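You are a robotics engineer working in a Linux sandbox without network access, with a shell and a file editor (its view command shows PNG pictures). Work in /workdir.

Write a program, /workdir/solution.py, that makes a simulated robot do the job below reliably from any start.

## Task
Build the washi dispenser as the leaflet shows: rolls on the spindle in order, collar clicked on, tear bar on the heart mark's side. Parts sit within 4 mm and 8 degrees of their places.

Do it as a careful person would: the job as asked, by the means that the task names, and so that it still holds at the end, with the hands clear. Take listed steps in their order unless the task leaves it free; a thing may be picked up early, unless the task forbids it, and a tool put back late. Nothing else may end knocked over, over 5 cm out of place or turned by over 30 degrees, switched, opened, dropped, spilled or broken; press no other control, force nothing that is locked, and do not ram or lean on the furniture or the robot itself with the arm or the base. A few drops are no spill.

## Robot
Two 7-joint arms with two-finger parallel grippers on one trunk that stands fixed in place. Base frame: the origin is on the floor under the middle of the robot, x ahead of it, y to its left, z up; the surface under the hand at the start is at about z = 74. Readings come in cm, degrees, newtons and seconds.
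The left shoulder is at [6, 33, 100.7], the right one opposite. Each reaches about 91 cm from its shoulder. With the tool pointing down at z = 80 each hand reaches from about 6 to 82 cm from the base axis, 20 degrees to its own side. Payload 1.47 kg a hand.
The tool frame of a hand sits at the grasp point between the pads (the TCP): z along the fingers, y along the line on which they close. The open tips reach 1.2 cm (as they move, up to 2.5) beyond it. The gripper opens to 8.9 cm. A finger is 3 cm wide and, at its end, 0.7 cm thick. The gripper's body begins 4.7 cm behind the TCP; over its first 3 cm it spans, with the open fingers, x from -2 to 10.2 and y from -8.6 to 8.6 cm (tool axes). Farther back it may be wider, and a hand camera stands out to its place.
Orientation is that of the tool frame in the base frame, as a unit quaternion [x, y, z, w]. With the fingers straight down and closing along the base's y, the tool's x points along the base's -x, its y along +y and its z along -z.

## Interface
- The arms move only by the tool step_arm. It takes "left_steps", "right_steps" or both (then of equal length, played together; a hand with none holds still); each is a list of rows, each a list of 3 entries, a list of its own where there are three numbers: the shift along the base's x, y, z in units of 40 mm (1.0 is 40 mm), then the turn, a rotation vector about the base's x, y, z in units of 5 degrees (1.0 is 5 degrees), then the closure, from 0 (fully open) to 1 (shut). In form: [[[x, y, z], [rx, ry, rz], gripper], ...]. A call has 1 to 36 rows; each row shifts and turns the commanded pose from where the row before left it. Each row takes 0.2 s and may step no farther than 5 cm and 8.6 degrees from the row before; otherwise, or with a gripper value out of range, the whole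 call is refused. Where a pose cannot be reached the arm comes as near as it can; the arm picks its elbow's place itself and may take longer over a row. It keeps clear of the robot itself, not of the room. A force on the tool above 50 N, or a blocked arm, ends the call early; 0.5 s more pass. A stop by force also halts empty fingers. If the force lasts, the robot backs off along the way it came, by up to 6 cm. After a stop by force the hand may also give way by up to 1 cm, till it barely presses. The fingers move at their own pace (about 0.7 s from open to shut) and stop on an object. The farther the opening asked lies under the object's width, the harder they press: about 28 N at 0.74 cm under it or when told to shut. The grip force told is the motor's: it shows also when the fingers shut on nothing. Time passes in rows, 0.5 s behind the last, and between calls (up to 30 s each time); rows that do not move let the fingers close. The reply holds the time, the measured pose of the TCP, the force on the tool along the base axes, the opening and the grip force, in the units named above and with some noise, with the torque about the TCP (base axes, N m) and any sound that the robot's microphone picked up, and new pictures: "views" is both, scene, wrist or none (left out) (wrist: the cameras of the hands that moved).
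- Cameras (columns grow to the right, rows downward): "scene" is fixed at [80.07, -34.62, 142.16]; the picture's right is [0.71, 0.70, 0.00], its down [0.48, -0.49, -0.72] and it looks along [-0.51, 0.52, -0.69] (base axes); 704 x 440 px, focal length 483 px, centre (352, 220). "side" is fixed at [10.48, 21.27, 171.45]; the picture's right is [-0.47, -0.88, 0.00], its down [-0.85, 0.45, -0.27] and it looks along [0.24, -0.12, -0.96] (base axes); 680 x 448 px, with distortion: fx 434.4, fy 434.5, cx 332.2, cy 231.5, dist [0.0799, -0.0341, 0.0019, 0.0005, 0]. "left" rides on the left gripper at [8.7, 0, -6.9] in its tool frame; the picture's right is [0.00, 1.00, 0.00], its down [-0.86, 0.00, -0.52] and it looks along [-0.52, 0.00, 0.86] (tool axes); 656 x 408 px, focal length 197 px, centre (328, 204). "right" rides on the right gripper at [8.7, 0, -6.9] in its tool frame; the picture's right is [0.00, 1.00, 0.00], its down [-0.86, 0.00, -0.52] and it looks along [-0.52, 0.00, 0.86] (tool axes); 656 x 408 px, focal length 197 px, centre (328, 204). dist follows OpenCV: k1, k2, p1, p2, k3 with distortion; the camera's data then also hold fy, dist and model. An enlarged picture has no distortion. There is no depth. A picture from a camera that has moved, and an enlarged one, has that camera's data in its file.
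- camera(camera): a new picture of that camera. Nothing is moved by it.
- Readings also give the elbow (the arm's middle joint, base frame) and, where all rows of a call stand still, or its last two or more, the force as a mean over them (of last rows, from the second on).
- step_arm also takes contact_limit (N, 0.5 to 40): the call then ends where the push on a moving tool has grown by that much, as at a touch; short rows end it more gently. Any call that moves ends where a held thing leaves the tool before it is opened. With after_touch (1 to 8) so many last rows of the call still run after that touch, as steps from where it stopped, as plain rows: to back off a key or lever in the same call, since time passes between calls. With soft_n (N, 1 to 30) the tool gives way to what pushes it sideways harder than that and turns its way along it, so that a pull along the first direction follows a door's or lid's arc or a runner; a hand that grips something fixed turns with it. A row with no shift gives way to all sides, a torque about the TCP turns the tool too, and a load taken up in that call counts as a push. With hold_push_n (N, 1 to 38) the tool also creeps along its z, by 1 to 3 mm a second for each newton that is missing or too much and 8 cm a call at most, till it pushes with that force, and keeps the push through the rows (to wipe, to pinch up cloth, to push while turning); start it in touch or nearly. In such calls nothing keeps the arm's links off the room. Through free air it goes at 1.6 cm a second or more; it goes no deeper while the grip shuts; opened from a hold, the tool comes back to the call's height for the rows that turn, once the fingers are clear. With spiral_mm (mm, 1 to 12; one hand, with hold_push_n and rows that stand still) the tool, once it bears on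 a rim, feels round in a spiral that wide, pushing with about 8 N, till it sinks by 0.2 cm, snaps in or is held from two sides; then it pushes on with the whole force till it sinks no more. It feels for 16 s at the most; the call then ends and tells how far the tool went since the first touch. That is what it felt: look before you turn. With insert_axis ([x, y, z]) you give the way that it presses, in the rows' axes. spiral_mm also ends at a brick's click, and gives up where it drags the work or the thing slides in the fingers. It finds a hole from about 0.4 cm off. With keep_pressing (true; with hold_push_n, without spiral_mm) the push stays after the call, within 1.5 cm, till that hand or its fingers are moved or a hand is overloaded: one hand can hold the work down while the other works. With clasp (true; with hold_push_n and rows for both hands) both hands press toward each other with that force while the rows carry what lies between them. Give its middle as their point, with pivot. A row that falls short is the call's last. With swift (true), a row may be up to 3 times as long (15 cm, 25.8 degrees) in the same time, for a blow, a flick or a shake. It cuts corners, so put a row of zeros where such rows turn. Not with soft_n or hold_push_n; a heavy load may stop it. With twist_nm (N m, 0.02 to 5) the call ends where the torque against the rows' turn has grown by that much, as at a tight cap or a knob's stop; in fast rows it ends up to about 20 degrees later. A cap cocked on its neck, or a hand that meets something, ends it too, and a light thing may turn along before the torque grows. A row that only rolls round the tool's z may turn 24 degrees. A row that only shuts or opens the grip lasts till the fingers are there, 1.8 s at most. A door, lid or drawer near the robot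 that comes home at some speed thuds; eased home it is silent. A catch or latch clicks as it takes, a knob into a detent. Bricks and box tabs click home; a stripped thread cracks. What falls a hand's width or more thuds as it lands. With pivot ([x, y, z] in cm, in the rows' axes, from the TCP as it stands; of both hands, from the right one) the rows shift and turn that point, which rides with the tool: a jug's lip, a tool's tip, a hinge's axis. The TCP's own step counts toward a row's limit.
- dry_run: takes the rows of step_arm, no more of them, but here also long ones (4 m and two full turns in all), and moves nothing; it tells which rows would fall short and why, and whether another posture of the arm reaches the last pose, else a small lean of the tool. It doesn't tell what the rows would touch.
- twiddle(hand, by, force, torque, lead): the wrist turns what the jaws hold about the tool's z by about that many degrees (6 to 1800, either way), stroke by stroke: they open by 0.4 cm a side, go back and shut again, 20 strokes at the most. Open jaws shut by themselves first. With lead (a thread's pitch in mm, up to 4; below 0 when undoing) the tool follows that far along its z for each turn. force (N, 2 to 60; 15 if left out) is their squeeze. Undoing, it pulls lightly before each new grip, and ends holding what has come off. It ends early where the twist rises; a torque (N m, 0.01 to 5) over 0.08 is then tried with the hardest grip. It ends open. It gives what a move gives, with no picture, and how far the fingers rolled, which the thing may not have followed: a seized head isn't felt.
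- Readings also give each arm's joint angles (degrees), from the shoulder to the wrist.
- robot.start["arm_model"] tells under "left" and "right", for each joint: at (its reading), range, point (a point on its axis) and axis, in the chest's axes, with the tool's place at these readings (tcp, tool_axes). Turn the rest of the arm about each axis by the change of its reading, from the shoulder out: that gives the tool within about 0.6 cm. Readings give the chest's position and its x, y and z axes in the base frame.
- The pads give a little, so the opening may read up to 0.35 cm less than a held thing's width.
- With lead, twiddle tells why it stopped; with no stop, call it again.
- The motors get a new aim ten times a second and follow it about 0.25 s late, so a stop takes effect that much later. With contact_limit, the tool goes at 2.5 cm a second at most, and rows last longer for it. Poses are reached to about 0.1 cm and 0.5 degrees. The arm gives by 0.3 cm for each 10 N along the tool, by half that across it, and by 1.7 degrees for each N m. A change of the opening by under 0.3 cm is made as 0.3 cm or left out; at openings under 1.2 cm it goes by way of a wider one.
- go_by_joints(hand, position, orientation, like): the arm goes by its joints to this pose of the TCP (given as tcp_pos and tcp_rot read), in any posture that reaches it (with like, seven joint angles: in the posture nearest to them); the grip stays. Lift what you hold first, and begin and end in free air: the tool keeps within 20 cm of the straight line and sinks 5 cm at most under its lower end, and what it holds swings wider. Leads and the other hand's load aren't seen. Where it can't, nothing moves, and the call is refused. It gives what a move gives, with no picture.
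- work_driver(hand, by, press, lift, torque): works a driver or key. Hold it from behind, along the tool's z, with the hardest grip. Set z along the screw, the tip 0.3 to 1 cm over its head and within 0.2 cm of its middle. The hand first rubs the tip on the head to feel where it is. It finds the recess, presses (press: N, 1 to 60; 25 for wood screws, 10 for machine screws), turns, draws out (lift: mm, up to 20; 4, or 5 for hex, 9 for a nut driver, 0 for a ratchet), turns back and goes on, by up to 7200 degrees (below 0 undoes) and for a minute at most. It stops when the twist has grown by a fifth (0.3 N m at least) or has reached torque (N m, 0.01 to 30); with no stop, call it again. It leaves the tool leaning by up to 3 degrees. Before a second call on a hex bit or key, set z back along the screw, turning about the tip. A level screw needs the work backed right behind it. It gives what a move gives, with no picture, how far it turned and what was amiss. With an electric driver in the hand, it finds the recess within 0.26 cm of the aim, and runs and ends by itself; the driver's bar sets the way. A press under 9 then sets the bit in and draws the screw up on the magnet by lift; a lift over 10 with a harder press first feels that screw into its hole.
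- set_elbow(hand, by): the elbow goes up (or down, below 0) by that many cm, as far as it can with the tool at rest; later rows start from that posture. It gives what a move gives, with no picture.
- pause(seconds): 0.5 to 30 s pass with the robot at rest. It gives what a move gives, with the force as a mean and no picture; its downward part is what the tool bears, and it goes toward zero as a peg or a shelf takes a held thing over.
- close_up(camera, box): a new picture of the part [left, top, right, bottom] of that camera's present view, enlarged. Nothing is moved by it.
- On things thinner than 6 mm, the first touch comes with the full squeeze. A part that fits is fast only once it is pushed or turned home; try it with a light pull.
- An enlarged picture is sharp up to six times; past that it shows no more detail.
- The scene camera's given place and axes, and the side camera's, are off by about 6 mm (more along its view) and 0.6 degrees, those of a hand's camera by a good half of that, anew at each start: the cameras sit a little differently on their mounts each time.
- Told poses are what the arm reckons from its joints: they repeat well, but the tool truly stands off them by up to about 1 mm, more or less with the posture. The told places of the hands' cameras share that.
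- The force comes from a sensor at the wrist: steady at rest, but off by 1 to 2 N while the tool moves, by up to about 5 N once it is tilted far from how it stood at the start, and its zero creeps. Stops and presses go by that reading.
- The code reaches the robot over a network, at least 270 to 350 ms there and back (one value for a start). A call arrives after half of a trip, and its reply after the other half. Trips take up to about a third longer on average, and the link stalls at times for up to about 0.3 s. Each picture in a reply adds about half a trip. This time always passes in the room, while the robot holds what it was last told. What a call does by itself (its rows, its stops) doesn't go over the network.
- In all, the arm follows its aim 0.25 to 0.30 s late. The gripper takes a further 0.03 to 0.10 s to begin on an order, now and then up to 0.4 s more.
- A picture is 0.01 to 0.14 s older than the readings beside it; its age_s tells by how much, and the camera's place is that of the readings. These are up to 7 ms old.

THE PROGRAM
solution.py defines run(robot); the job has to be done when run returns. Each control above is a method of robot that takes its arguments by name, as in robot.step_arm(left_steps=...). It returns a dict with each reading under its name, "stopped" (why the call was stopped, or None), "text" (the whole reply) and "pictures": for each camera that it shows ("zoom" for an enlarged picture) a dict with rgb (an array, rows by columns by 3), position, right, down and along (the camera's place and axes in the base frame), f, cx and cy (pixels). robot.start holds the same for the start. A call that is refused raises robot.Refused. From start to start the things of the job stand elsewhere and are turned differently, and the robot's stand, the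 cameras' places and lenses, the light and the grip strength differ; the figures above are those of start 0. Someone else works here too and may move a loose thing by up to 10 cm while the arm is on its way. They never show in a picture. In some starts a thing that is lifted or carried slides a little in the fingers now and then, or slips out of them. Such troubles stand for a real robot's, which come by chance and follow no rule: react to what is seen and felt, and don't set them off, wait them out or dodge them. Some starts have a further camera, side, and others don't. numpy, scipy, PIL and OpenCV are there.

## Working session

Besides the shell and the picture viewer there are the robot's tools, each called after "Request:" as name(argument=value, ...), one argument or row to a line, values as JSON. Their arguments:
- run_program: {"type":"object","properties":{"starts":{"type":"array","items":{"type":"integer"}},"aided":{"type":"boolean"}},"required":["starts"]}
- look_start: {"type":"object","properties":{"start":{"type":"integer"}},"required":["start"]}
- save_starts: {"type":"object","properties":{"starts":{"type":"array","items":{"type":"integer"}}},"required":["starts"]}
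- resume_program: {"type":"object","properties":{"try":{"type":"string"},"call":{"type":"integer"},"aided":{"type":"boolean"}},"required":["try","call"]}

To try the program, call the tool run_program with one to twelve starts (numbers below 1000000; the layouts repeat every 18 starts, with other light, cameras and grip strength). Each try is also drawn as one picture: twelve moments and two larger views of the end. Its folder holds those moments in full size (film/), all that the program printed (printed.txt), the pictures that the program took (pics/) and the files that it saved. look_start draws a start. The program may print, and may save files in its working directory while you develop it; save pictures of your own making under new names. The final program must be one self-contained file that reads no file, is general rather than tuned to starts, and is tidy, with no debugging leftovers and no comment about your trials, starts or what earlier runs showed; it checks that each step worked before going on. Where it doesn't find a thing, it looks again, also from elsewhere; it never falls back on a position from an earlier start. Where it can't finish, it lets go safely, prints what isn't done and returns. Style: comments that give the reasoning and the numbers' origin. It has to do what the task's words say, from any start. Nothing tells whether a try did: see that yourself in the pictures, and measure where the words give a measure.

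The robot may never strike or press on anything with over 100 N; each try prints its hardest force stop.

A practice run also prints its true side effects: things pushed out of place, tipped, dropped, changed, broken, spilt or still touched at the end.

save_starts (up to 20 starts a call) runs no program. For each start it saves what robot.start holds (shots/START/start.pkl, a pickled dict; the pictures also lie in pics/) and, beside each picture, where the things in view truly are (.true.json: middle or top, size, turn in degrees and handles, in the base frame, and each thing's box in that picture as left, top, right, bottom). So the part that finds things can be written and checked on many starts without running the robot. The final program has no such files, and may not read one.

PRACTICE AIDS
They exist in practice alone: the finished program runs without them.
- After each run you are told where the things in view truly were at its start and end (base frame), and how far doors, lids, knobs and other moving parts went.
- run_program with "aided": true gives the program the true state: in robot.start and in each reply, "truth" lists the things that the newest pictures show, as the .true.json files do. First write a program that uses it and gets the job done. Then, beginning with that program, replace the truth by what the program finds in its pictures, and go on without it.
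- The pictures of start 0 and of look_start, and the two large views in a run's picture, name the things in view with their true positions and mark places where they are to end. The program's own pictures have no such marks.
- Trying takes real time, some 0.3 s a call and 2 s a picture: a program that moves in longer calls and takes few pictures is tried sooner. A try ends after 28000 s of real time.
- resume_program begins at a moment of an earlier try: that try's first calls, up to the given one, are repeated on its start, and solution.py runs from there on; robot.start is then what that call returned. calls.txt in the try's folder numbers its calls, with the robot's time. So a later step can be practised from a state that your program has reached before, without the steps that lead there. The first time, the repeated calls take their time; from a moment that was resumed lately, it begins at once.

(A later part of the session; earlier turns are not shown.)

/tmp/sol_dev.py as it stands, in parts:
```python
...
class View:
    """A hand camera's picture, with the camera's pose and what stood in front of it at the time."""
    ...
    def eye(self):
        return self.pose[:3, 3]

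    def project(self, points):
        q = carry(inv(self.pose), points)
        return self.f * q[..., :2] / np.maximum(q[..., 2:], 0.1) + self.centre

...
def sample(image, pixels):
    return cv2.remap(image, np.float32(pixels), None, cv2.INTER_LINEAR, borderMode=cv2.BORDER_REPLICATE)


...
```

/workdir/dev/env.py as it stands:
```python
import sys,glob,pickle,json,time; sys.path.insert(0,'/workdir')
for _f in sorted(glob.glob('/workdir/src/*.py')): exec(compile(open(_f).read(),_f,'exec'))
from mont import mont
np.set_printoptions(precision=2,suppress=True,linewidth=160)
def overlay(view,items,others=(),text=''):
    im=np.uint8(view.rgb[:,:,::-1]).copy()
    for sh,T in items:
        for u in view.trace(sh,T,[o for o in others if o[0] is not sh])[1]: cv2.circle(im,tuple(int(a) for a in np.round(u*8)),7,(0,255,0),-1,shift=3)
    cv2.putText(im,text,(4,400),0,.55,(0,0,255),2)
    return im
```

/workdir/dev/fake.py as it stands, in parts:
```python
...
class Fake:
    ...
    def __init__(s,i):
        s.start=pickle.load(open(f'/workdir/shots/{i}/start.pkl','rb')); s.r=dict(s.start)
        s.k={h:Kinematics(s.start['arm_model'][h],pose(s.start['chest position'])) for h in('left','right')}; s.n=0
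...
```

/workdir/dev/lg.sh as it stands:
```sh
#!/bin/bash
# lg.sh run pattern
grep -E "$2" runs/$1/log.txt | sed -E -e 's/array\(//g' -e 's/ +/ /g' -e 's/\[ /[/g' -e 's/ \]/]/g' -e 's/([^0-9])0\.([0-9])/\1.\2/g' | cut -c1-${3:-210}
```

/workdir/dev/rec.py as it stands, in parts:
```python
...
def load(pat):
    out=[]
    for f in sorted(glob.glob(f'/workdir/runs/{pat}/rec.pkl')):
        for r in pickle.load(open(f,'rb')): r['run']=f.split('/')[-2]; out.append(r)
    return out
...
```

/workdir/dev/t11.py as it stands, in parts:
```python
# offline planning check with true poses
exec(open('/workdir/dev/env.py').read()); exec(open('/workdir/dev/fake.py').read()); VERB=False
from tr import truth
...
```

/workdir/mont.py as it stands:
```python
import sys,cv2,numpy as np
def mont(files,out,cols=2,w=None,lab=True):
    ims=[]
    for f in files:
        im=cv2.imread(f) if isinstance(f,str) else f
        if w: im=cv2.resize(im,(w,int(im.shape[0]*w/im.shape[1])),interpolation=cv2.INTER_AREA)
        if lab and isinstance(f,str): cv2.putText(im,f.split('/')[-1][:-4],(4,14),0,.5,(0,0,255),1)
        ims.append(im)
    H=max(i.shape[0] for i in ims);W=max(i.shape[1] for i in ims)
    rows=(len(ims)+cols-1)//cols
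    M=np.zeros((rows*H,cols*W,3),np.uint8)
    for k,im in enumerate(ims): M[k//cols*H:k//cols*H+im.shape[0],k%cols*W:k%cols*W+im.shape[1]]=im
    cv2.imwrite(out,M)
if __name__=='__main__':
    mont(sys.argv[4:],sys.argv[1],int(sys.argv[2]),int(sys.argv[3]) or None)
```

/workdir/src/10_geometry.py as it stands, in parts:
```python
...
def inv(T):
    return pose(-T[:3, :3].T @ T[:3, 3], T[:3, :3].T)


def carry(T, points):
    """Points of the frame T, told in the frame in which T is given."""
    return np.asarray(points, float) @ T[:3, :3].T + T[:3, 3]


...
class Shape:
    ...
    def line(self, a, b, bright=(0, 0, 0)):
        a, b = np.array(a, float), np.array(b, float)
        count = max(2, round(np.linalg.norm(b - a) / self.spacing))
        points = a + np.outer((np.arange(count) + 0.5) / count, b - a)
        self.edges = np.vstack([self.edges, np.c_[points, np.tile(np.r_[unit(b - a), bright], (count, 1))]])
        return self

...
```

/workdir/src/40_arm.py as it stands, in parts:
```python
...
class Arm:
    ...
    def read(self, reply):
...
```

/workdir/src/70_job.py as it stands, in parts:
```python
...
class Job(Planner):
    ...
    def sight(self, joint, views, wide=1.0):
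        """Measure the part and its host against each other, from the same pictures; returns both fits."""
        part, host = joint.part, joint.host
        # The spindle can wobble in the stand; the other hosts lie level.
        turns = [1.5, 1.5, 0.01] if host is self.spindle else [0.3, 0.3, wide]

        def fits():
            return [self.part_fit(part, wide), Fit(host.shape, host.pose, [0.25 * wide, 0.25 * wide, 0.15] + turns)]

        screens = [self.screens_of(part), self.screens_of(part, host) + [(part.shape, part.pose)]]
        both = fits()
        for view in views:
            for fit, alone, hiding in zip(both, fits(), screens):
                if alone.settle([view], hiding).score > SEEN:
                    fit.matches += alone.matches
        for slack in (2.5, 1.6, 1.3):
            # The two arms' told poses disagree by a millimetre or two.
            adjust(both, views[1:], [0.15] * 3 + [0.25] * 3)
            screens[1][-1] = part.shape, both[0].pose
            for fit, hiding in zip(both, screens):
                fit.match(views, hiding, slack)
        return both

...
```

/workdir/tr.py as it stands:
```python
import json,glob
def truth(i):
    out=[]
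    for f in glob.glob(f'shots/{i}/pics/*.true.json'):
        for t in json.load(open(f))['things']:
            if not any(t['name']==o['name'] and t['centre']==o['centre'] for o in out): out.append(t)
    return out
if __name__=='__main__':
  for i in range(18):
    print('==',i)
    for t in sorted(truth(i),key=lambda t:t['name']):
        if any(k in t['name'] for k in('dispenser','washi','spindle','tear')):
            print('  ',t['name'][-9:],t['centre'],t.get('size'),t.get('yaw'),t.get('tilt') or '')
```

Request:
run_program(
  starts=[216,217,220,223,224,225,226,227,228,230,231,232],
)

```text
start 216: the program ran to its end; ended at 641 s after 329 calls; force stops 0; side effects: none; picture: runs/014_start216/film.png
truly, at the start (base frame, cm): dispenser cheek middle [30.2, 31.4, 78.7], turned -90.0 degrees; dispenser cheek middle [36.2, 31.4, 78.7], turned -90.0 degrees; tear bar middle [45.7, 31.0, 76.5], turned -90.0 degrees; roll spindle middle [47.1, 18.9, 76.7], turned -54.0 degrees; washi roll middle [27.4, -0.7, 75.8], turned 68.0 degrees; washi roll middle [41.9, -12.3, 75.8], turned 45.0 degrees; washi roll middle [54.1, 17.2, 75.8], turned -68.0 degrees; washi roll middle [51.7, -11.3, 75.8], turned 38.0 degrees; washi roll middle [29.5, -14.0, 75.8], turned 162.0 degrees; spindle collar middle [53.6, 0.7, 75.6], turned 45.0 degrees; dispenser base middle [34.2, 12.0, 76.0], turned -90.0 degrees; dispenser kit board middle [39.2, 12.0, 75.4], turned -90.0 degrees; dispenser leaflet middle [71.3, 11.1, 87.3], turned -86.0 degrees; folded teal t-shirt middle [58.2, -28.4, 77.0], turned -89.0 degrees; folded teal t-shirt middle [58.8, -27.9, 75.0], turned -91.0 degrees
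truly, at the end (base frame, cm): dispenser cheek middle [34.3, 17.5, 79.0], turned 0.0 degrees; dispenser cheek middle [34.3, 6.4, 79.0], turned 0.0 degrees; tear bar middle [31.3, 11.9, 80.3], turned -90.0 degrees; roll spindle middle [35.6, 11.9, 81.0], turned 0.0 degrees; washi roll middle [35.6, 15.1, 81.0], turned -180.0 degrees; washi roll middle [35.6, 13.3, 81.0], turned 180.0 degrees; washi roll middle [35.6, 11.8, 81.0], turned 0.0 degrees; washi roll middle [35.6, 10.3, 81.0], turned 0.0 degrees; washi roll middle [35.6, 8.8, 81.0], turned 180.0 degrees; spindle collar middle [35.6, 7.4, 81.0], turned 0.0 degrees; dispenser base middle [34.2, 12.0, 76.0], turned -90.0 degrees; dispenser kit board middle [39.2, 12.0, 75.4], turned -90.0 degrees; dispenser leaflet middle [71.3, 11.1, 87.3], turned -86.0 degrees; folded teal t-shirt middle [58.2, -28.4, 77.0], turned -89.0 degrees; folded teal t-shirt middle [58.8, -27.9, 75.0], turned -91.0 degrees
The dispenser is built.

start 217: the program ran to its end; ended at 658 s after 336 calls; force stops 0; side effects: none; picture: runs/014_start217/film.png
truly, at the start (base frame, cm): dispenser cheek middle [45.2, 21.4, 78.7], turned -90.0 degrees; dispenser cheek middle [51.2, 21.4, 78.7], turned -90.0 degrees; tear bar middle [60.7, 21.0, 76.5], turned -90.0 degrees; roll spindle middle [76.7, -17.4, 75.6], turned -140.0 degrees; washi roll middle [62.5, -19.9, 75.8], turned 98.0 degrees; washi roll middle [46.0, -11.4, 75.8], turned -104.0 degrees; washi roll middle [65.9, 1.9, 75.8], turned 8.0 degrees; washi roll middle [58.8, 1.7, 75.8], turned -7.0 degrees; washi roll middle [39.9, 5.5, 75.8], turned 29.0 degrees; spindle collar middle [46.5, -24.1, 75.6], turned 116.0 degrees; dispenser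 base middle [49.2, 2.0, 76.0], turned -90.0 degrees; dispenser kit board middle [54.2, 2.0, 75.4], turned -90.0 degrees; yellow t-shirt middle [76.3, 43.3, 77.7], its own corners (two of the hem, then the upper outer ends) [[77.8, 38.5, 74.5], [71.8, 40.2, 74.6], [67.6, 43.1, 74.5], [77.6, 46.8, 74.6]], the middle of its top edge [71.8, 41.5, 79.1], 18% lying open; t-shirt basket middle [75.2, 43.0, 77.2], turned 0.0 degrees
truly, at the end (base frame, cm): dispenser cheek middle [49.3, 7.5, 79.0], turned 0.0 degrees; dispenser cheek middle [49.3, -3.5, 79.0], turned 0.0 degrees; tear bar middle [46.2, 2.0, 80.3], turned -90.0 degrees; roll spindle middle [50.6, 2.1, 81.0], turned 0.0 degrees; washi roll middle [50.5, 5.2, 81.0], turned 0.0 degrees; washi roll middle [50.6, 3.4, 81.0], turned -180.0 degrees; washi roll middle [50.6, 1.9, 81.0], turned 0.0 degrees; washi roll middle [50.6, 0.4, 81.0], turned 0.0 degrees; washi roll middle [50.5, -1.1, 81.0], turned 0.0 degrees; spindle collar middle [50.6, -2.5, 81.0], turned 0.0 degrees; dispenser base middle [49.2, 2.0, 76.0], turned -90.0 degrees; dispenser kit board middle [54.2, 2.0, 75.4], turned -90.0 degrees; yellow t-shirt middle [76.3, 43.3, 77.7], its own corners (two of the hem, then the upper outer ends) [[77.8, 38.5, 74.5], [71.8, 40.2, 74.6], [67.6, 43.1, 74.5], [77.6, 46.8, 74.6]], the middle of its top edge [71.8, 41.5, 79.1], 18% lying open; t-shirt basket middle [75.2, 43.0, 77.2], turned 0.0 degrees
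The dispenser is built.

start 220: the program ran to its end; ended at 661 s after 324 calls; force stops 0; side effects: none; picture: runs/014_start220/film.png
truly, at the start (base frame, cm): dispenser cheek middle [30.2, 21.4, 78.7], turned -90.0 degrees; dispenser cheek middle [36.2, 21.4, 78.7], turned -90.0 degrees; tear bar middle [45.7, 21.0, 76.5], turned -90.0 degrees; roll spindle middle [41.2, 5.4, 76.7], turned 6.0 degrees; washi roll middle [27.9, -25.9, 75.8], turned 40.0 degrees; washi roll middle [36.0, -19.7, 75.8], turned 47.0 degrees; washi roll middle [52.3, -9.3, 75.8], turned 104.0 degrees; washi roll middle [32.7, -9.3, 75.8], turned 76.0 degrees; washi roll middle [23.7, -7.4, 75.7], turned -8.0 degrees; spindle collar middle [44.5, 5.5, 75.6], turned 20.0 degrees; dispenser base middle [34.2, 2.0, 76.0], turned -90.0 degrees; dispenser kit board middle [39.2, 2.0, 75.4], turned -90.0 degrees; folded teal t-shirt middle [58.2, -38.4, 77.0], turned -89.0 degrees; dispenser leaflet middle [71.1, 7.2, 87.3], turned -100.0 degrees; folded teal t-shirt middle [58.8, -37.8, 75.0], turned -91.0 degrees; yellow t-shirt middle [61.3, 43.3, 77.7], its own corners (two of the hem, then the upper outer ends) [[62.8, 38.5, 74.5], [56.8, 40.2, 74.6], [52.6, 43.1, 74.5], [62.6, 46.8, 74.6]], the middle of its top edge [56.8, 41.5, 79.1], 18% lying open
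truly, at the end (base frame, cm): dispenser cheek middle [34.3, 7.6, 79.0], turned 0.0 degrees; dispenser cheek middle [34.3, -3.6, 79.0], turned 0.0 degrees; tear bar middle [31.2, 2.0, 80.3], turned -90.0 degrees; roll spindle middle [35.7, 2.0, 81.0], turned -180.0 degrees; washi roll middle [35.6, 5.1, 81.0], turned 0.0 degrees; washi roll middle [35.6, 3.4, 81.0], turned 0.0 degrees; washi roll middle [35.7, 1.8, 81.0], turned -180.0 degrees; washi roll middle [35.7, 0.3, 81.0], turned -180.0 degrees; washi roll middle [35.7, -1.2, 81.0], turned 0.0 degrees; spindle collar middle [35.7, -2.6, 81.0], turned 0.0 degrees; dispenser base middle [34.2, 2.0, 76.0], turned -90.0 degrees; dispenser kit board middle [39.2, 2.0, 75.4], turned -90.0 degrees; folded teal t-shirt middle [58.2, -38.4, 77.0], turned -89.0 degrees; dispenser leaflet middle [71.1, 7.2, 87.3], turned -100.0 degrees; folded teal t-shirt middle [58.8, -37.8, 75.0], turned -91.0 degrees; yellow t-shirt middle [61.3, 43.3, 77.7], its own corners (two of the hem, then the upper outer ends) [[62.8, 38.5, 74.5], [56.8, 40.2, 74.6], [52.6, 43.1, 74.5], [62.6, 46.8, 74.6]], the middle of its top edge [56.8, 41.5, 79.1], 18% lying open
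The dispenser is built.

start 223: the program ran to its end; ended at 633 s after 320 calls; force stops 0; side effects: none; picture: runs/014_start223/film.png
truly, at the start (base frame, cm): dispenser cheek middle [30.2, 16.4, 78.7], turned -90.0 degrees; dispenser cheek middle [36.2, 16.4, 78.7], turned -90.0 degrees; tear bar middle [45.7, 16.0, 76.5], turned -90.0 degrees; roll spindle middle [44.1, -3.5, 76.7], turned -41.0 degrees; washi roll middle [28.0, -28.3, 75.8], turned -4.0 degrees; washi roll middle [52.8, -15.0, 75.8], turned -93.0 degrees; washi roll middle [38.4, -27.1, 75.8], turned -134.0 degrees; washi roll middle [25.3, 0.7, 75.8], turned -80.0 degrees; washi roll middle [45.2, -17.0, 75.8], turned 130.0 degrees; spindle collar middle [23.9, -17.6, 75.5], turned -77.0 degrees; dispenser kit board middle [39.2, -3.0, 75.4], turned -90.0 degrees; dispenser base middle [34.2, -3.0, 76.0], turned -90.0 degrees; folded teal t-shirt middle [58.2, -43.4, 77.0], turned -89.0 degrees; folded teal t-shirt middle [58.8, -42.8, 75.0], turned -91.0 degrees; yellow t-shirt middle [61.3, 38.3, 77.7], its own corners (two of the hem, then the upper outer ends) [[62.8, 33.5, 74.5], [56.8, 35.2, 74.6], [52.6, 38.1, 74.5], [62.6, 41.8, 74.6]], the middle of its top edge [56.8, 36.5, 79.1], 18% lying open; dispenser leaflet middle [73.4, -3.9, 87.3], turned -86.0 degrees
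truly, at the end (base frame, cm): dispenser cheek middle [34.3, 2.6, 79.0], turned 0.0 degrees; dispenser cheek middle [34.3, -8.6, 79.0], turned 0.0 degrees; tear bar middle [31.2, -3.0, 80.3], turned -90.0 degrees; roll spindle middle [35.6, -2.9, 81.0], turned 0.0 degrees; washi roll middle [35.6, 0.2, 81.0], turned 0.0 degrees; washi roll middle [35.6, -1.6, 81.0], turned 180.0 degrees; washi roll middle [35.6, -3.1, 81.0], turned 180.0 degrees; washi roll middle [35.6, -4.6, 81.0], turned 180.0 degrees; washi roll middle [35.6, -6.1, 81.0], turned 0.0 degrees; spindle collar middle [35.6, -7.4, 81.0], turned 180.0 degrees; dispenser kit board middle [39.2, -3.0, 75.4], turned -90.0 degrees; dispenser base middle [34.2, -3.0, 76.0], turned -90.0 degrees; folded teal t-shirt middle [58.2, -43.4, 77.0], turned -89.0 degrees; folded teal t-shirt middle [58.8, -42.8, 75.0], turned -91.0 degrees; yellow t-shirt middle [61.3, 38.3, 77.7], its own corners (two of the hem, then the upper outer ends) [[62.8, 33.5, 74.5], [56.8, 35.2, 74.6], [52.6, 38.1, 74.5], [62.6, 41.8, 74.6]], the middle of its top edge [56.8, 36.5, 79.1], 18% lying open; dispenser leaflet middle [73.4, -3.9, 87.3], turned -86.0 degrees
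The dispenser is built.

start 224: the program ran to its end; ended at 394 s after 293 calls; force stops 0; side effects: none; picture: runs/014_start224/film.png
truly, at the start (base frame, cm): dispenser cheek middle [30.2, 26.4, 78.7], turned -90.0 degrees; dispenser cheek middle [36.2, 26.4, 78.7], turned -90.0 degrees; tear bar middle [45.7, 26.0, 76.5], turned -90.0 degrees; roll spindle middle [58.8, 26.8, 75.6], turned 8.0 degrees; washi roll middle [37.0, -14.6, 75.8], turned 60.0 degrees; washi roll middle [52.4, -14.5, 75.8], turned 177.0 degrees; washi roll middle [27.0, -18.7, 75.8], turned 120.0 degrees; washi roll middle [30.7, -4.6, 75.8], turned 152.0 degrees; washi roll middle [48.4, 6.7, 75.8], turned 15.0 degrees; spindle collar middle [48.8, -4.9, 75.6], turned 110.0 degrees; folded teal t-shirt middle [58.2, -33.4, 77.0], turned -89.0 degrees; dispenser base middle [34.2, 7.0, 76.0], turned -90.0 degrees; folded teal t-shirt middle [58.8, -32.8, 75.0], turned -91.0 degrees; dispenser kit board middle [39.2, 7.0, 75.4], turned -90.0 degrees; dispenser leaflet middle [73.4, 6.7, 87.3], turned -80.0 degrees
truly, at the end (base frame, cm): dispenser cheek middle [30.2, 26.4, 78.7], turned -90.0 degrees; dispenser cheek middle [36.2, 26.4, 78.7], turned -90.0 degrees; tear bar middle [45.7, 26.0, 76.5], turned -90.0 degrees; roll spindle middle [58.8, 26.8, 75.6], turned 8.0 degrees; washi roll middle [37.0, -14.6, 75.8], turned 60.0 degrees; washi roll middle [52.4, -14.5, 75.8], turned 177.0 degrees; washi roll middle [27.0, -18.7, 75.8], turned 120.0 degrees; washi roll middle [30.7, -4.6, 75.8], turned 152.0 degrees; washi roll middle [48.4, 6.7, 75.8], turned 15.0 degrees; spindle collar middle [48.8, -4.9, 75.6], turned 110.0 degrees;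 folded teal t-shirt middle [58.2, -33.4, 77.0], turned -89.0 degrees; dispenser base middle [34.2, 7.0, 76.0], turned -90.0 degrees; folded teal t-shirt middle [58.8, -32.8, 75.0], turned -91.0 degrees; dispenser kit board middle [39.2, 7.0, 75.4], turned -90.0 degrees; dispenser leaflet middle [73.4, 6.7, 87.3], turned -80.0 degrees
the right arm was stopped on its way
the right arm was stopped on its way
the right arm was stopped on its way
the right arm was stopped on its way
the right arm was stopped on its way
the right arm was stopped on its way
the right arm was stopped on its way
Not done: stand the spindle up; thread the pink roll; thread the teal roll; thread the orange roll; thread the purple roll; thread the black roll; set the collar on; click the collar home; find the heart mark; set the first cheek in; set the second cheek in; lay the spindle in the notches; set the tear bar in; check the dispenser

start 225: the program ran to its end; ended at 708 s after 356 calls; force stops 1, the hardest at 50 N; side effects: none; picture: runs/014_start225/film.png
truly, at the start (base frame, cm): dispenser cheek middle [40.2, 26.4, 78.7], turned -90.0 degrees; dispenser cheek middle [46.2, 26.4, 78.7], turned -90.0 degrees; tear bar middle [55.7, 26.0, 76.5], turned -90.0 degrees; roll spindle middle [56.0, 15.4, 76.7], turned -105.0 degrees; washi roll middle [37.2, -19.2, 75.8], turned -38.0 degrees; washi roll middle [63.9, -5.2, 75.8], turned -71.0 degrees; washi roll middle [34.4, 9.0, 75.8], turned 129.0 degrees; washi roll middle [34.3, -8.9, 75.8], turned -175.0 degrees; washi roll middle [56.6, 7.3, 75.8], turned 176.0 degrees; spindle collar middle [53.2, -8.9, 75.6], turned -112.0 degrees; dispenser base middle [44.2, 7.0, 76.0], turned -90.0 degrees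; dispenser kit board middle [49.2, 7.0, 75.4], turned -90.0 degrees; yellow t-shirt middle [71.4, 48.3, 77.7], its own corners (two of the hem, then the upper outer ends) [[72.8, 43.4, 74.5], [66.8, 45.2, 74.6], [62.7, 48.1, 74.5], [72.7, 51.8, 74.6]], the middle of its top edge [66.8, 46.5, 79.1], 18% lying open; t-shirt basket middle [70.2, 48.0, 77.2], turned 0.0 degrees
truly, at the end (base frame, cm): dispenser cheek middle [44.3, 12.5, 79.0], turned 0.0 degrees; dispenser cheek middle [44.3, 1.4, 79.0], turned 0.0 degrees; tear bar middle [41.3, 7.0, 80.3], turned -90.0 degrees; roll spindle middle [45.7, 7.0, 81.0], turned -180.0 degrees; washi roll middle [45.7, 10.1, 81.0], turned 0.0 degrees; washi roll middle [45.7, 8.3, 81.0], turned 0.0 degrees; washi roll middle [45.7, 6.8, 81.0], turned 180.0 degrees; washi roll middle [45.7, 5.3, 81.0], turned -180.0 degrees; washi roll middle [45.7, 3.8, 81.0], turned -180.0 degrees; spindle collar middle [45.7, 2.5, 81.0], turned 0.0 degrees; dispenser base middle [44.2, 7.0, 76.0], turned -90.0 degrees; dispenser kit board middle [49.2, 7.0, 75.4], turned -90.0 degrees; yellow t-shirt middle [71.4, 48.3, 77.7], its own corners (two of the hem, then the upper outer ends) [[72.8, 43.4, 74.5], [66.8, 45.2, 74.6], [62.7, 48.1, 74.5], [72.7, 51.8, 74.6]], the middle of its top edge [66.8, 46.5, 79.1], 18% lying open; t-shirt basket middle [70.2, 48.0, 77.2], turned 0.0 degrees
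the right arm was stopped on its way
the fingers closed to 2.8 cm on the collar
The dispenser is built.

start 226: the program ran to its end; ended at 620 s after 305 calls; force stops 0; side effects: none; picture: runs/014_start226/film.png
truly, at the start (base frame, cm): dispenser cheek middle [30.2, 16.4, 78.7], turned -90.0 degrees; dispenser cheek middle [36.2, 16.4, 78.7], turned -90.0 degrees; tear bar middle [45.7, 16.0, 76.5], turned -90.0 degrees; roll spindle middle [45.8, -18.4, 76.7], turned 173.0 degrees; washi roll middle [39.0, -17.6, 75.8], turned 38.0 degrees; washi roll middle [52.9, -21.5, 75.8], turned 12.0 degrees; washi roll middle [34.4, -26.0, 75.8], turned 73.0 degrees; washi roll middle [25.6, -13.3, 75.8], turned 0.0 degrees; washi roll middle [24.9, -6.2, 75.8], turned 107.0 degrees; spindle collar middle [46.1, 2.5, 75.6], turned -149.0 degrees; dispenser kit board middle [39.2, -3.0, 75.4], turned -90.0 degrees; dispenser base middle [34.2, -3.0, 76.0], turned -90.0 degrees; yellow t-shirt middle [61.3, 38.3, 77.7], its own corners (two of the hem, then the upper outer ends) [[62.8, 33.5, 74.5], [56.8, 35.2, 74.6], [52.6, 38.1, 74.5], [62.6, 41.8, 74.6]], the middle of its top edge [56.8, 36.5, 79.1], 18% lying open; t-shirt basket middle [60.2, 38.0, 77.2], turned 0.0 degrees; dispenser leaflet middle [72.5, -4.9, 87.3], turned -102.0 degrees; folded teal t-shirt middle [58.2, -43.4, 77.0], turned -89.0 degrees
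truly, at the end (base frame, cm): dispenser cheek middle [34.3, 2.5, 79.0], turned 0.0 degrees; dispenser cheek middle [34.3, -8.6, 79.0], turned 0.0 degrees; tear bar middle [31.3, -3.0, 80.3], turned -90.0 degrees; roll spindle middle [35.6, -3.0, 81.0], turned -180.0 degrees; washi roll middle [35.6, 0.2, 81.0], turned 0.0 degrees; washi roll middle [35.6, -1.5, 81.0], turned 0.0 degrees; washi roll middle [35.6, -3.1, 81.0], turned 0.0 degrees; washi roll middle [35.6, -4.6, 81.0], turned 0.0 degrees; washi roll middle [35.6, -6.1, 81.0], turned -180.0 degrees; spindle collar middle [35.6, -7.5, 81.0], turned -180.0 degrees; dispenser kit board middle [39.2, -3.0, 75.4], turned -90.0 degrees; dispenser base middle [34.2, -3.0, 76.0], turned -90.0 degrees; yellow t-shirt middle [61.3, 38.3, 77.7], its own corners (two of the hem, then the upper outer ends) [[62.8, 33.5, 74.5], [56.8, 35.2, 74.6], [52.6, 38.1, 74.5], [62.6, 41.8, 74.6]], the middle of its top edge [56.8, 36.5, 79.1], 18% lying open; t-shirt basket middle [60.2, 38.0, 77.2], turned 0.0 degrees; dispenser leaflet middle [72.5, -4.9, 87.3], turned -102.0 degrees; folded teal t-shirt middle [58.2, -43.4, 77.0], turned -89.0 degrees
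The dispenser is built.

start 227: the program ran to its end; ended at 741 s after 392 calls; force stops 1, the hardest at 50 N; side effects: none; picture: runs/014_start227/film.png
truly, at the start (base frame, cm): dispenser cheek middle [30.2, 31.4, 78.7], turned -90.0 degrees; dispenser cheek middle [36.2, 31.4, 78.7], turned -90.0 degrees; tear bar middle [45.7, 31.0, 76.5], turned -90.0 degrees; roll spindle middle [45.3, 20.2, 76.7], turned 87.0 degrees; washi roll middle [34.3, -12.3, 75.8], turned -14.0 degrees; washi roll middle [54.6, -8.1, 75.7], turned -46.0 degrees; washi roll middle [42.0, -15.4, 75.8], turned 46.0 degrees; washi roll middle [24.9, -5.6, 75.8], turned 175.0 degrees; washi roll middle [39.6, 0.4, 75.8], turned 124.0 degrees; spindle collar middle [25.8, 10.4, 75.6], turned 3.0 degrees; folded teal t-shirt middle [58.2, -28.4, 77.0], turned -89.0 degrees; folded teal t-shirt middle [58.8, -27.9, 75.0], turned -91.0 degrees; dispenser base middle [34.2, 12.0, 76.0], turned -90.0 degrees; dispenser kit board middle [39.2, 12.0, 75.4], turned -90.0 degrees; dispenser leaflet middle [71.1, 12.1, 87.3], turned -83.0 degrees
truly, at the end (base frame, cm): dispenser cheek middle [34.3, 17.5, 79.0], turned 0.0 degrees; dispenser cheek middle [34.3, 6.4, 79.0], turned 0.0 degrees; tear bar middle [40.9, 21.3, 75.2], turned -93.0 degrees; roll spindle middle [35.5, 12.1, 81.0], turned 180.0 degrees; washi roll middle [35.5, 15.2, 81.0], turned 0.0 degrees; washi roll middle [35.6, 13.6, 81.0], turned 0.0 degrees; washi roll middle [35.5, 11.9, 81.0], turned 180.0 degrees; washi roll middle [35.5, 10.4, 81.0], turned 180.0 degrees; washi roll middle [35.5, 8.9, 81.0], turned 180.0 degrees; spindle collar middle [35.5, 7.6, 81.0], turned 180.0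 degrees; folded teal t-shirt middle [58.2, -28.4, 77.0], turned -89.0 degrees; folded teal t-shirt middle [58.8, -27.9, 75.0], turned -91.0 degrees; dispenser base middle [34.2, 12.0, 76.0], turned -90.0 degrees; dispenser kit board middle [39.2, 12.0, 75.4], turned -90.0 degrees; dispenser leaflet middle [71.1, 12.1, 87.3], turned -83.0 degrees
the right arm was stopped on its way
the left hand was stopped 2.2 cm short
the tear bar has left the fingers
there is no way to take the tear bar
there is no way to take the tear bar
there is no way to take the tear bar
there is no way to take the tear bar
there is no way to take the tear bar
Not done: set the tear bar in; check the dispenser

start 228: the program ran to its end; ended at 654 s after 326 calls; force stops 0; side effects: none; picture: runs/014_start228/film.png
truly, at the start (base frame, cm): dispenser cheek middle [30.2, 31.4, 78.7], turned -90.0 degrees; dispenser cheek middle [36.2, 31.4, 78.7], turned -90.0 degrees; tear bar middle [45.7, 31.0, 76.5], turned -90.0 degrees; roll spindle middle [52.0, 26.5, 76.7], turned -166.0 degrees; washi roll middle [29.2, -11.5, 75.8], turned -90.0 degrees; washi roll middle [42.8, -12.4, 75.8], turned 77.0 degrees; washi roll middle [26.9, -3.4, 75.8], turned -40.0 degrees; washi roll middle [24.4, 13.1, 75.8], turned 0.0 degrees; washi roll middle [48.7, -0.6, 75.8], turned -128.0 degrees; spindle collar middle [49.6, 17.2, 75.6], turned 74.0 degrees; dispenser base middle [34.2, 12.0, 76.0], turned -90.0 degrees; dispenser kit board middle [39.2, 12.0, 75.4], turned -90.0 degrees; dispenser leaflet middle [68.9, 18.2, 87.3], turned -84.0 degrees; folded teal t-shirt middle [58.2, -28.4, 77.0], turned -89.0 degrees; yellow t-shirt middle [61.4, 53.3, 77.7],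 its own corners (two of the hem, then the upper outer ends) [[62.8, 48.4, 74.5], [56.8, 50.2, 74.6], [52.7, 53.1, 74.5], [62.7, 56.8, 74.6]], the middle of its top edge [56.8, 51.5, 79.1], 18% lying open; folded teal t-shirt middle [58.8, -27.9, 75.0], turned -91.0 degrees
truly, at the end (base frame, cm): dispenser cheek middle [34.3, 17.5, 79.0], turned 0.0 degrees; dispenser cheek middle [34.3, 6.4, 79.0], turned 0.0 degrees; tear bar middle [31.2, 12.0, 80.3], turned -90.0 degrees; roll spindle middle [35.6, 12.0, 81.0], turned 180.0 degrees; washi roll middle [35.6, 15.2, 81.0], turned 0.0 degrees; washi roll middle [35.6, 13.7, 81.0], turned 180.0 degrees; washi roll middle [35.6, 11.9, 81.0], turned 0.0 degrees; washi roll middle [35.6, 10.4, 81.0], turned 0.0 degrees; washi roll middle [35.6, 8.9, 81.0], turned 180.0 degrees; spindle collar middle [35.6, 7.5, 81.0], turned 180.0 degrees; dispenser base middle [34.2, 12.0, 76.0], turned -90.0 degrees; dispenser kit board middle [39.2, 12.0, 75.4], turned -90.0 degrees; dispenser leaflet middle [68.9, 18.2, 87.3], turned -84.0 degrees; folded teal t-shirt middle [58.2, -28.4, 77.0], turned -89.0 degrees; yellow t-shirt middle [61.4, 53.3, 77.7], its own corners (two of the hem, then the upper outer ends) [[62.8, 48.4, 74.5], [56.8, 50.2, 74.6], [52.7, 53.1, 74.5], [62.7, 56.8, 74.6]], the middle of its top edge [56.8, 51.5, 79.1], 18% lying open; folded teal t-shirt middle [58.8, -27.9, 75.0], turned -91.0 degrees
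the left hand was stopped 1.7 cm short
The dispenser is built.

start 230: the program ran to its end; ended at 631 s after 330 calls; force stops 0; side effects: none; picture: runs/014_start230/film.png
truly, at the start (base frame, cm): dispenser cheek middle [30.2, 31.4, 78.7], turned -90.0 degrees; dispenser cheek middle [36.2, 31.4, 78.7], turned -90.0 degrees; tear bar middle [45.7, 31.0, 76.5], turned -90.0 degrees; roll spindle middle [42.6, -11.8, 76.7], turned 47.0 degrees; washi roll middle [30.9, -0.7, 75.8], turned -97.0 degrees; washi roll middle [52.9, -6.1, 75.8], turned 172.0 degrees; washi roll middle [53.6, 0.3, 75.8], turned 85.0 degrees; washi roll middle [23.2, -3.4, 75.5], turned 81.0 degrees; washi roll middle [52.5, 21.6, 75.8], turned -151.0 degrees; spindle collar middle [42.6, -1.8, 75.6], turned 16.0 degrees; dispenser base middle [34.2, 12.0, 76.0], turned -90.0 degrees; dispenser kit board middle [39.2, 12.0, 75.4], turned -90.0 degrees; dispenser leaflet middle [71.6, 14.2, 87.3], turned -93.0 degrees; yellow t-shirt middle [61.3, 53.3, 77.7], its own corners (two of the hem, then the upper outer ends) [[62.8, 48.5, 74.5], [56.8, 50.2, 74.6], [52.6, 53.1, 74.5], [62.6, 56.8, 74.6]], the middle of its top edge [56.8, 51.5, 79.1], 18% lying open; t-shirt basket middle [60.2, 53.0, 77.2], turned 0.0 degrees; folded teal t-shirt middle [58.2, -28.4, 77.0], turned -89.0 degrees
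truly, at the end (base frame, cm): dispenser cheek middle [34.3, 17.5, 79.0], turned 0.0 degrees; dispenser cheek middle [34.3, 6.5, 79.0], turned 0.0 degrees; tear bar middle [31.2, 12.0, 80.3], turned -90.0 degrees; roll spindle middle [35.6, 12.0, 81.0], turned 0.0 degrees; washi roll middle [35.6, 15.1, 81.0], turned 0.0 degrees; washi roll middle [35.7, 13.4, 81.0], turned 180.0 degrees; washi roll middle [35.7, 11.9, 81.0], turned 180.0 degrees; washi roll middle [35.6, 10.4, 81.0], turned 0.0 degrees; washi roll middle [35.7, 8.8, 81.0], turned 180.0 degrees; spindle collar middle [35.6, 7.5, 81.0], turned 0.0 degrees; dispenser base middle [34.2, 12.0, 76.0], turned -90.0 degrees; dispenser kit board middle [39.2, 12.0, 75.4], turned -90.0 degrees; dispenser leaflet middle [71.6, 14.2, 87.3], turned -93.0 degrees; yellow t-shirt middle [61.3, 53.3, 77.7], its own corners (two of the hem, then the upper outer ends) [[62.8, 48.5, 74.5], [56.8, 50.2, 74.6], [52.6, 53.1, 74.5], [62.6, 56.8, 74.6]], the middle of its top edge [56.8, 51.5, 79.1], 18% lying open; t-shirt basket middle [60.2, 53.0, 77.2], turned 0.0 degrees; folded teal t-shirt middle [58.2, -28.4, 77.0], turned -89.0 degrees
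The dispenser is built.

start 231: the program ran to its end; ended at 637 s after 338 calls; force stops 0; side effects: none; picture: runs/014_start231/film.png
truly, at the start (base frame, cm): dispenser cheek middle [45.2, 16.4, 78.7], turned -90.0 degrees; dispenser cheek middle [51.2, 16.4, 78.7], turned -90.0 degrees; tear bar middle [60.7, 16.0, 76.5], turned -90.0 degrees; roll spindle middle [58.9, 4.7, 76.7], turned 55.0 degrees; washi roll middle [42.0, -24.6, 75.8], turned 89.0 degrees; washi roll middle [55.7, -20.1, 75.8], turned 62.0 degrees; washi roll middle [65.8, -24.1, 75.8], turned 142.0 degrees; washi roll middle [44.3, -14.2, 75.8], turned 113.0 degrees; washi roll middle [59.9, -12.3, 75.8], turned 91.0 degrees; spindle collar middle [69.9, -15.3, 75.3], turned 117.0 degrees; dispenser base middle [49.2, -3.0, 76.0], turned -90.0 degrees; dispenser kit board middle [54.2, -3.0, 75.4], turned -90.0 degrees
truly, at the end (base frame, cm): dispenser cheek middle [49.3, 2.5, 79.0], turned 0.0 degrees; dispenser cheek middle [49.3, -8.6, 79.0], turned 0.0 degrees; tear bar middle [46.3, -3.1, 80.3], turned -90.0 degrees; roll spindle middle [50.7, -2.9, 81.0], turned 0.0 degrees; washi roll middle [50.7, 0.2, 81.0], turned 0.0 degrees; washi roll middle [50.7, -1.6, 81.0], turned 0.0 degrees; washi roll middle [50.7, -3.1, 81.0], turned 1.0 degrees; washi roll middle [50.7, -4.6, 81.0], turned 0.0 degrees; washi roll middle [50.7, -6.1, 81.0], turned 0.0 degrees; spindle collar middle [50.7, -7.5, 81.0], turned 0.0 degrees; dispenser base middle [49.2, -3.0, 76.0], turned -90.0 degrees; dispenser kit board middle [54.2, -3.0, 75.4], turned -90.0 degrees
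the fingers closed to 4.8 cm on the black roll
the fingers closed to 2.8 cm on the collar
The dispenser is built.

start 232: the program ran to its end; ended at 644 s after 317 calls; force stops 0; side effects: none; picture: runs/014_start232/film.png
truly, at the start (base frame, cm): dispenser cheek middle [35.2, 21.4, 78.7], turned -90.0 degrees; dispenser cheek middle [41.2, 21.4, 78.7], turned -90.0 degrees; tear bar middle [50.7, 21.0, 76.5], turned -90.0 degrees; roll spindle middle [28.6, -22.7, 80.5], turned -100.0 degrees; washi roll middle [58.4, -10.8, 75.8], turned -101.0 degrees; washi roll middle [28.0, 3.4, 75.4], turned 89.0 degrees; washi roll middle [45.7, -19.7, 75.8], turned 10.0 degrees; washi roll middle [60.4, -3.6, 75.4], turned 79.0 degrees; washi roll middle [36.2, -22.5, 75.8], turned -174.0 degrees; spindle collar middle [50.4, 2.6, 75.6], turned 75.0 degrees; folded teal t-shirt middle [63.2, -38.4, 77.0], turned -89.0 degrees; folded teal t-shirt middle [63.8, -37.8, 75.0], turned -91.0 degrees; dispenser base middle [39.2, 2.0, 76.0], turned -90.0 degrees; dispenser kit board middle [44.2, 2.0, 75.4], turned -90.0 degrees; dispenser leaflet middle [77.0, 7.7, 87.3], turned -98.0 degrees
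truly, at the end (base frame, cm): dispenser cheek middle [39.3, 7.6, 79.0], turned 0.0 degrees; dispenser cheek middle [39.3, -3.6, 79.0], turned 0.0 degrees; tear bar middle [36.2, 1.9, 80.3], turned -90.0 degrees; roll spindle middle [40.6, 1.9, 81.0], turned 0.0 degrees; washi roll middle [40.6, 5.1, 81.0], turned 0.0 degrees; washi roll middle [40.6, 3.4, 81.0], turned -180.0 degrees; washi roll middle [40.6, 1.9, 81.0], turned 0.0 degrees; washi roll middle [40.6, 0.3, 81.0], turned 0.0 degrees; washi roll middle [40.6, -1.2, 81.0], turned 180.0 degrees; spindle collar middle [40.6, -2.6, 81.0], turned 180.0 degrees; folded teal t-shirt middle [63.2, -38.4, 77.0], turned -89.0 degrees; folded teal t-shirt middle [63.8, -37.8, 75.0], turned -91.0 degrees; dispenser base middle [39.2, 2.0, 76.0], turned -90.0 degrees; dispenser kit board middle [44.2, 2.0, 75.4], turned -90.0 degrees; dispenser leaflet middle [77.0, 7.7, 87.3], turned -98.0 degrees
The dispenser is built.
```

```bash
cd /workdir; for r in 224 225 227; do echo == $r; grep -n -m1 -B7 -A2 "TROUBLE the right arm was" runs/014_start$r/log.txt | cut -d- -f2- | sed -E -e 's/array\(//g' -e 's/ +/ /g' -e 's/\[ /[/g' -e 's/ \]/]/g' -e 's/([^0-9])0\.([0-9])/\1.\2/g' | cut -c1-330; done
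```

```text
== 224
[0s #0] STEP survey
[5s #1] TEXT go_by_joints ['the right forearm leant on something, up to 31 N', 'stops so far: 1', 'stopped (right hand): the arm was blocked (forearm on something outside); the commanded pose is now the measured one']
3:[5s #1] TROUBLE the right arm was stopped on its way
[8s #2] TEXT go_by_joints ['stops so far: 1']
[8s #2] swing right [28.03 -41.21 108.65] [-19. -47. -1. 135. -1. 92. -20.] dq 1.0
== 225
[77s #48] examine spindle .28 248 [32.65 1.37 76.] [-.01 1. -.02] d [.49 4.96]
[77s #49] examine spindle .28 238 [32.71 -1.69 76.11] [.02 1. .04] d [.77 5.34]
[77s #50] examine spindle .25 245 [33.03 30.6 75.88] [-0. -1. 0.] d [.59 3.22]
[89s #51] swing left [53.72 24.74 108.33] [15. -8. -4. 110. -3. 67. 12.] dq 4.6
[89s #56] examine spindle .6 282 [55.97 15.26 76.37] [-.97 .25 -.06] d [.21 .86]
[89s #56] PLAN spindle right [58. 43. -4. 86. -48. 48. 102.] w 3.0 G [1.72 -0. -1.03] [-.82 0. -.57] open 4.8 11.6s
[105s #57] TEXT go_by_joints ['stops so far: 1, the hardest at 50 N', 'stopped (right hand): the force on the tool passed its limit at 50 N (the readings are from after the stop); the commanded pose is now the measured one']
45:[105s #57] TROUBLE the right arm was stopped on its way
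[108s #58] TEXT go_by_joints ['stops so far: 1, the hardest at 50 N']
[108s #58] swing left [48.76 7.39 108.36] [25. -5. 4. 106. 4. 68. -17.] dq 4.4
== 227
[27s #11] CAL left [.04 .2 .19] [.07 .08 -.15] [34.18 12.09 77.]
[30s #12] swing left [27.98 41.32 108.72] [-19. -48. -1. 135. -1. 92. -20.] dq .8
[33s #13] swing right [32.85 11.66 96.9] [58. 9. 2. 105. -1. 65. 40.] dq 1.9
[35s #15] swing right [37.2 16.23 94.47] [57. 24. 1. 89. -1. 68. 3.] dq 1.2
[38s #17] swing right [33.98 12.46 97.] [54. 13. 6. 100. -6. 68. -68.] dq 6.2
[41s #19] swing right [34. 12.52 111.9] [54. 15. 8. 74. -6. 93. -69.] dq 1.1
[43s #20] TEXT go_by_joints ['stops so far: 1, the hardest at 50 N', 'stopped (right hand): the force on the tool passed its limit at 50 N (the readings are from after the stop); the commanded pose is now the measured one']
15:[43s #20] TROUBLE the right arm was stopped on its way
[46s #21] TEXT go_by_joints ['stops so far: 1, the hardest at 50 N']
[46s #21] swing left [39.37 12.46 108.37] [30. -26. -0. 126. 3. 69. -15.] dq .2
```

```bash
cd /workdir; cat runs/014_start224/calls.txt | head -4 | cut -c1-400; grep -E "^ *5[5-8]" runs/014_start225/calls.txt | cut -c1-400;  grep -E "^ *(19|20|21)\b" runs/014_start227/calls.txt | cut -c1-400; ls runs/014_start224/film; dev/lg.sh 014_start224 "swing|TROUBLE|TEXT" 200 | grep -v "stops so far: [0-9]*'\]" | head -40
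```

```text
1 5.3 s go_by_joints
2 8.4 s go_by_joints
3 10.3 s go_by_joints
4 10.6 s close_up
55 91.5 s close_up
56 97.2 s close_up
57 105.1 s go_by_joints
58 107.8 s go_by_joints
19 40.7 s go_by_joints
20 43.3 s go_by_joints
21 46.3 s go_by_joints
00_0s.png
01_23s.png
02_44s.png
03_72s.png
04_99s.png
05_116s.png
06_144s.png
07_173s.png
08_219s.png
09_275s.png
10_322s.png
11_394s.png
[5s #1] TEXT go_by_joints ['the right forearm leant on something, up to 31 N', 'stops so far: 1', 'stopped (right hand): the arm was blocked (forearm on something outside); the commanded pose is now t
[5s #1] TROUBLE the right arm was stopped on its way
[8s #2] swing right [28.03 -41.21 108.65] [-19. -47. -1. 135. -1. 92. -20.] dq 1.0
[10s #3] swing left [43.77 6.85 108.31] [32. -1. -3. 99. 11. 86. -107.] dq 2.8
[35s #22] swing left [33.02 6.86 96.94] [43. -19. 2. 136. 0. 62. 24.] dq 1.8
[38s #24] swing left [36.44 9.61 96.61] [30. -16. 0. 134. 16. 64. 78.] dq .7
[44s #26] swing left [33.79 6.49 96.97] [46. -19. -1. 136. -3. 59. -144.] dq .9
[46s #28] swing left [30.43 5.71 96.55] [54. -25. 1. 143. -15. 56. -108.] dq .6
[49s #30] swing left [34.17 6. 97.02] [44. -13. 1. 130. -3. 66. -48.] dq .9
[52s #32] swing left [27.99 41.25 108.7] [-19. -47. -1. 135. -1. 92. -20.] dq 1.0
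[55s #33] swing right [32.94 6.49 96.97] [49. 1. 7. 115. -1. 63. 37.] dq 7.5
[58s #35] swing right [36.44 10.23 96.63] [52. 23. 3. 84. -1. 86. 1.] dq 3.4
[61s #37] swing right [33.88 7.46 97.02] [49. 5. 9. 110. -5. 66. -71.] dq 8.5
[64s #39] swing right [30.19 6.42 112.03] [61. -10. 2. 106. -11. 76. -125.] dq 1.7
[65s #40] swing right [30.24 6.39 96.63] [60. -7. 3. 128. -14. 52. -120.] dq 3.0
[72s #42] swing right [34.27 6.62 96.98] [46. 2. 6. 114. 4. 62. 106.] dq 6.6
[76s #44] swing right [28.02 -41.24 108.71] [-19. -48. -1. 135. -1. 92. -19.] dq 1.0
[78s #45] swing left [38.67 6.86 108.37] [38. -21. 0. 122. 1. 68. -7.] dq .3
[80s #47] swing left [38.55 7.52 108.4] [38. -22. -0. 123. 2. 68. -8.] dq .3
[103s #63] swing left [43.33 24.96 108.39] [13. -28. 1. 127. -2. 70. 14.] dq .7
[115s #71] swing right [44.71 -15.63 108.44] [22. -19. 0. 120. 5. 69. -25.] dq .5
[126s #79] TEXT go_by_joints ['the right forearm leant on something, up to 21 N', 'stops so far: 2', 'stopped (right hand): the arm was blocked (forearm on something outside); the commanded pose is no
[126s #79] TROUBLE the right arm was stopped on its way
[129s #80] swing right [28.07 -41.15 108.71] [-19. -47. -1. 135. -1. 92. -20.] dq 1.1
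[132s #81] swing left [38.54 7.59 108.33] [38. -22. -0. 123. 2. 68. -8.] dq .3
[156s #105] swing left [43.34 24.99 108.34] [13. -28. 1. 127. -2. 70. 14.] dq .5
[167s #113] swing right [44.71 -15.7 108.45] [22. -19. 0. 120. 5. 69. -24.] dq .7
[177s #121] TEXT go_by_joints ['the right forearm leant on something, up to 41 N', 'stops so far: 3', 'stopped (right hand): the arm was blocked (forearm on something outside); the commanded pose is n
[177s #121] TROUBLE the right arm was stopped on its way
[180s #122] swing right [27.99 -41.38 108.69] [-19. -47. -1. 135. -1. 92. -20.] dq .9
[182s #123] swing left [38.62 7.6 108.36] [37. -22. -0. 122. 2. 68. -8.] dq .3
[207s #147] swing left [43.32 25.19 108.39] [13. -28. 0. 127. -2. 70. 14.] dq .5
[218s #155] swing right [44.69 -15.57 108.35] [22. -19. -0. 120. 5. 69. -24.] dq .4
[228s #163] TEXT go_by_joints ['the right forearm leant on something, up to 46 N', 'stops so far: 4', 'stopped (right hand): the arm was blocked (forearm on something outside); the commanded pose is n
[228s #163] TROUBLE the right arm was stopped on its way
[230s #164] swing right [27.92 -41.38 108.69] [-19. -48. -1. 136. -1. 92. -20.] dq 1.0
[232s #165] swing left [38.54 7.51 108.34] [38. -22. -0. 122. 2. 68. -8.] dq .2
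[258s #189] swing left [43.32 24.97 108.36] [13. -28. 0. 127. -2. 70. 14.] dq .3
[268s #197] swing right [44.74 -15.61 108.42] [21. -19. 0. 120. 4. 69. -24.] dq .8
[279s #205] TEXT go_by_joints ['the right forearm leant on something, up to 50 N', 'stops so far: 5', 'stopped (right hand): the arm was blocked (forearm on something outside); the commanded pose is n
```

View /workdir/runs/014_start224/film.png

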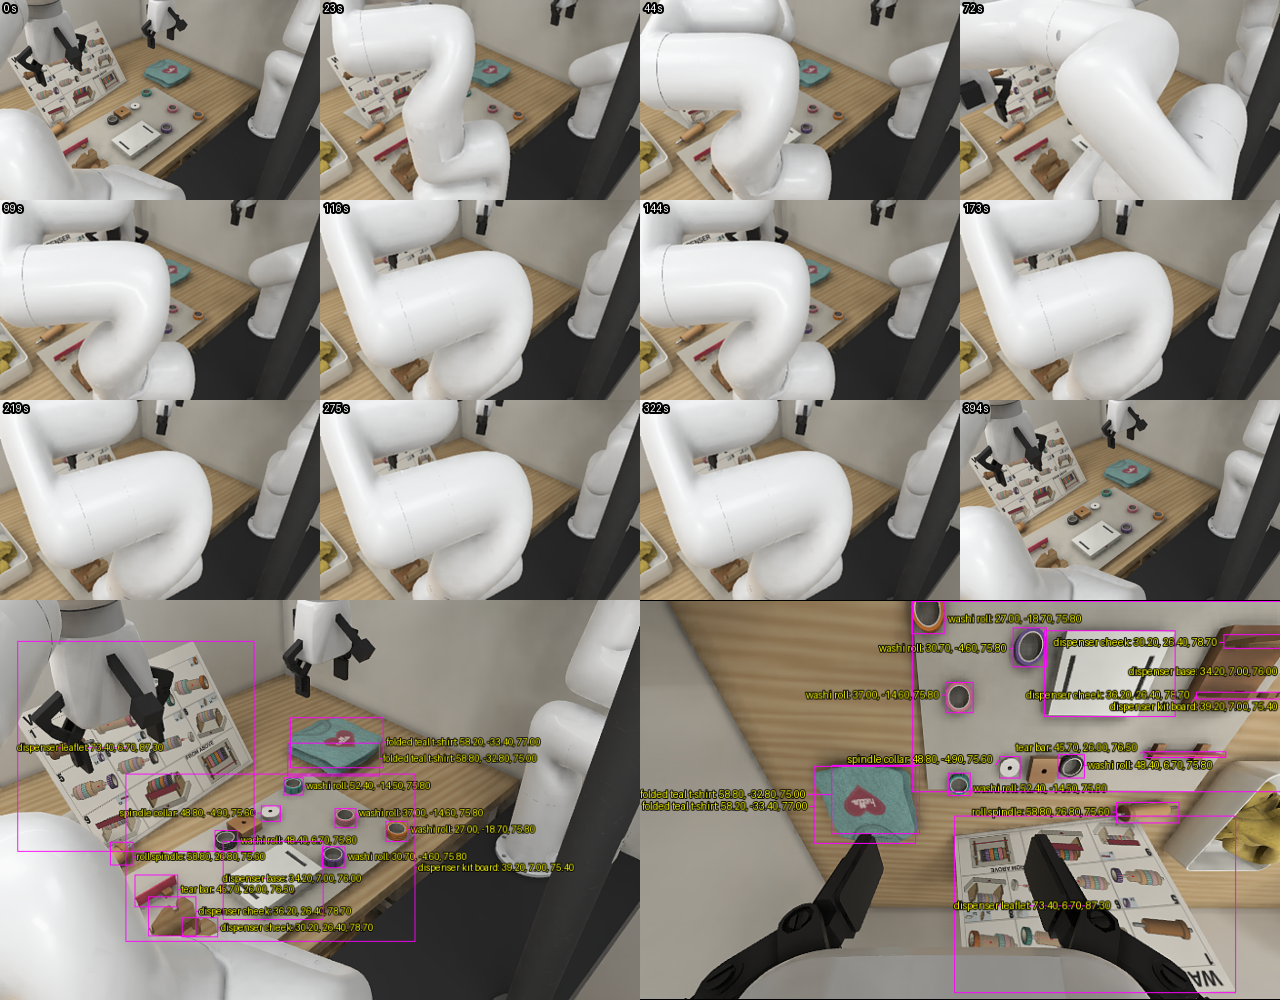

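```bash
cd /workdir; cat > dev/t21.py <<'E'
exec(open('/workdir/dev/env.py').read())
from tr import truth
ims=[]
for i in (0,8,1,7):
    s=pickle.load(open(f'shots/{i}/start.pkl','rb')); b=[t for t in truth(i) if 'board' in t['name']][0]['centre']
    xs=np.arange(80,-50,-.4); ys=np.arange(110,-110,-.4)
    P=np.stack(np.broadcast_arrays(xs[:,None]+b[0],ys[None]+b[1],74.),-1); out=np.zeros(P.shape,np.float32)
    for cam in('left','right'):
        v=View(s['pictures'][cam],np.eye(4)); px=v.project(P); ok=((px>0)&(px<v.size)).all(-1)&(carry(inv(v.pose),P)[...,2]>1)
        if cam=='right': ok&=(P[...,1]<b[1]+20)
        out[ok]=sample(v.rgb,px)[ok]
    im=np.uint8(out[...,::-1]).copy()
    for y in range(-100,101,20): cv2.putText(im,str(y),(int((110-y)/.4)-8,318),0,.35,(0,0,255)); cv2.line(im,(int((110-y)/.4),0),(int((110-y)/.4),305),(0,255,255),1) if y%40==0 else 0
    for x in range(-40,80,20): cv2.putText(im,str(x),(0,int((80-x)/.4)+4),0,.35,(0,0,255)); cv2.line(im,(20,int((80-x)/.4)),(550,int((80-x)/.4)),(0,255,255),1) if x%40==0 else 0
    cv2.putText(im,f'{i} {b}',(30,14),0,.5,(0,0,255)); ims.append(im)
mont(ims,'v/a.png',2)
E
python3 dev/t21.py; python3 mont.py v/b.png 3 440 $(for i in 0 1 2 5 8 11 12 14 15; do ls shots/$i/pics/*scene.png; done)
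```

```text
(no output)
```

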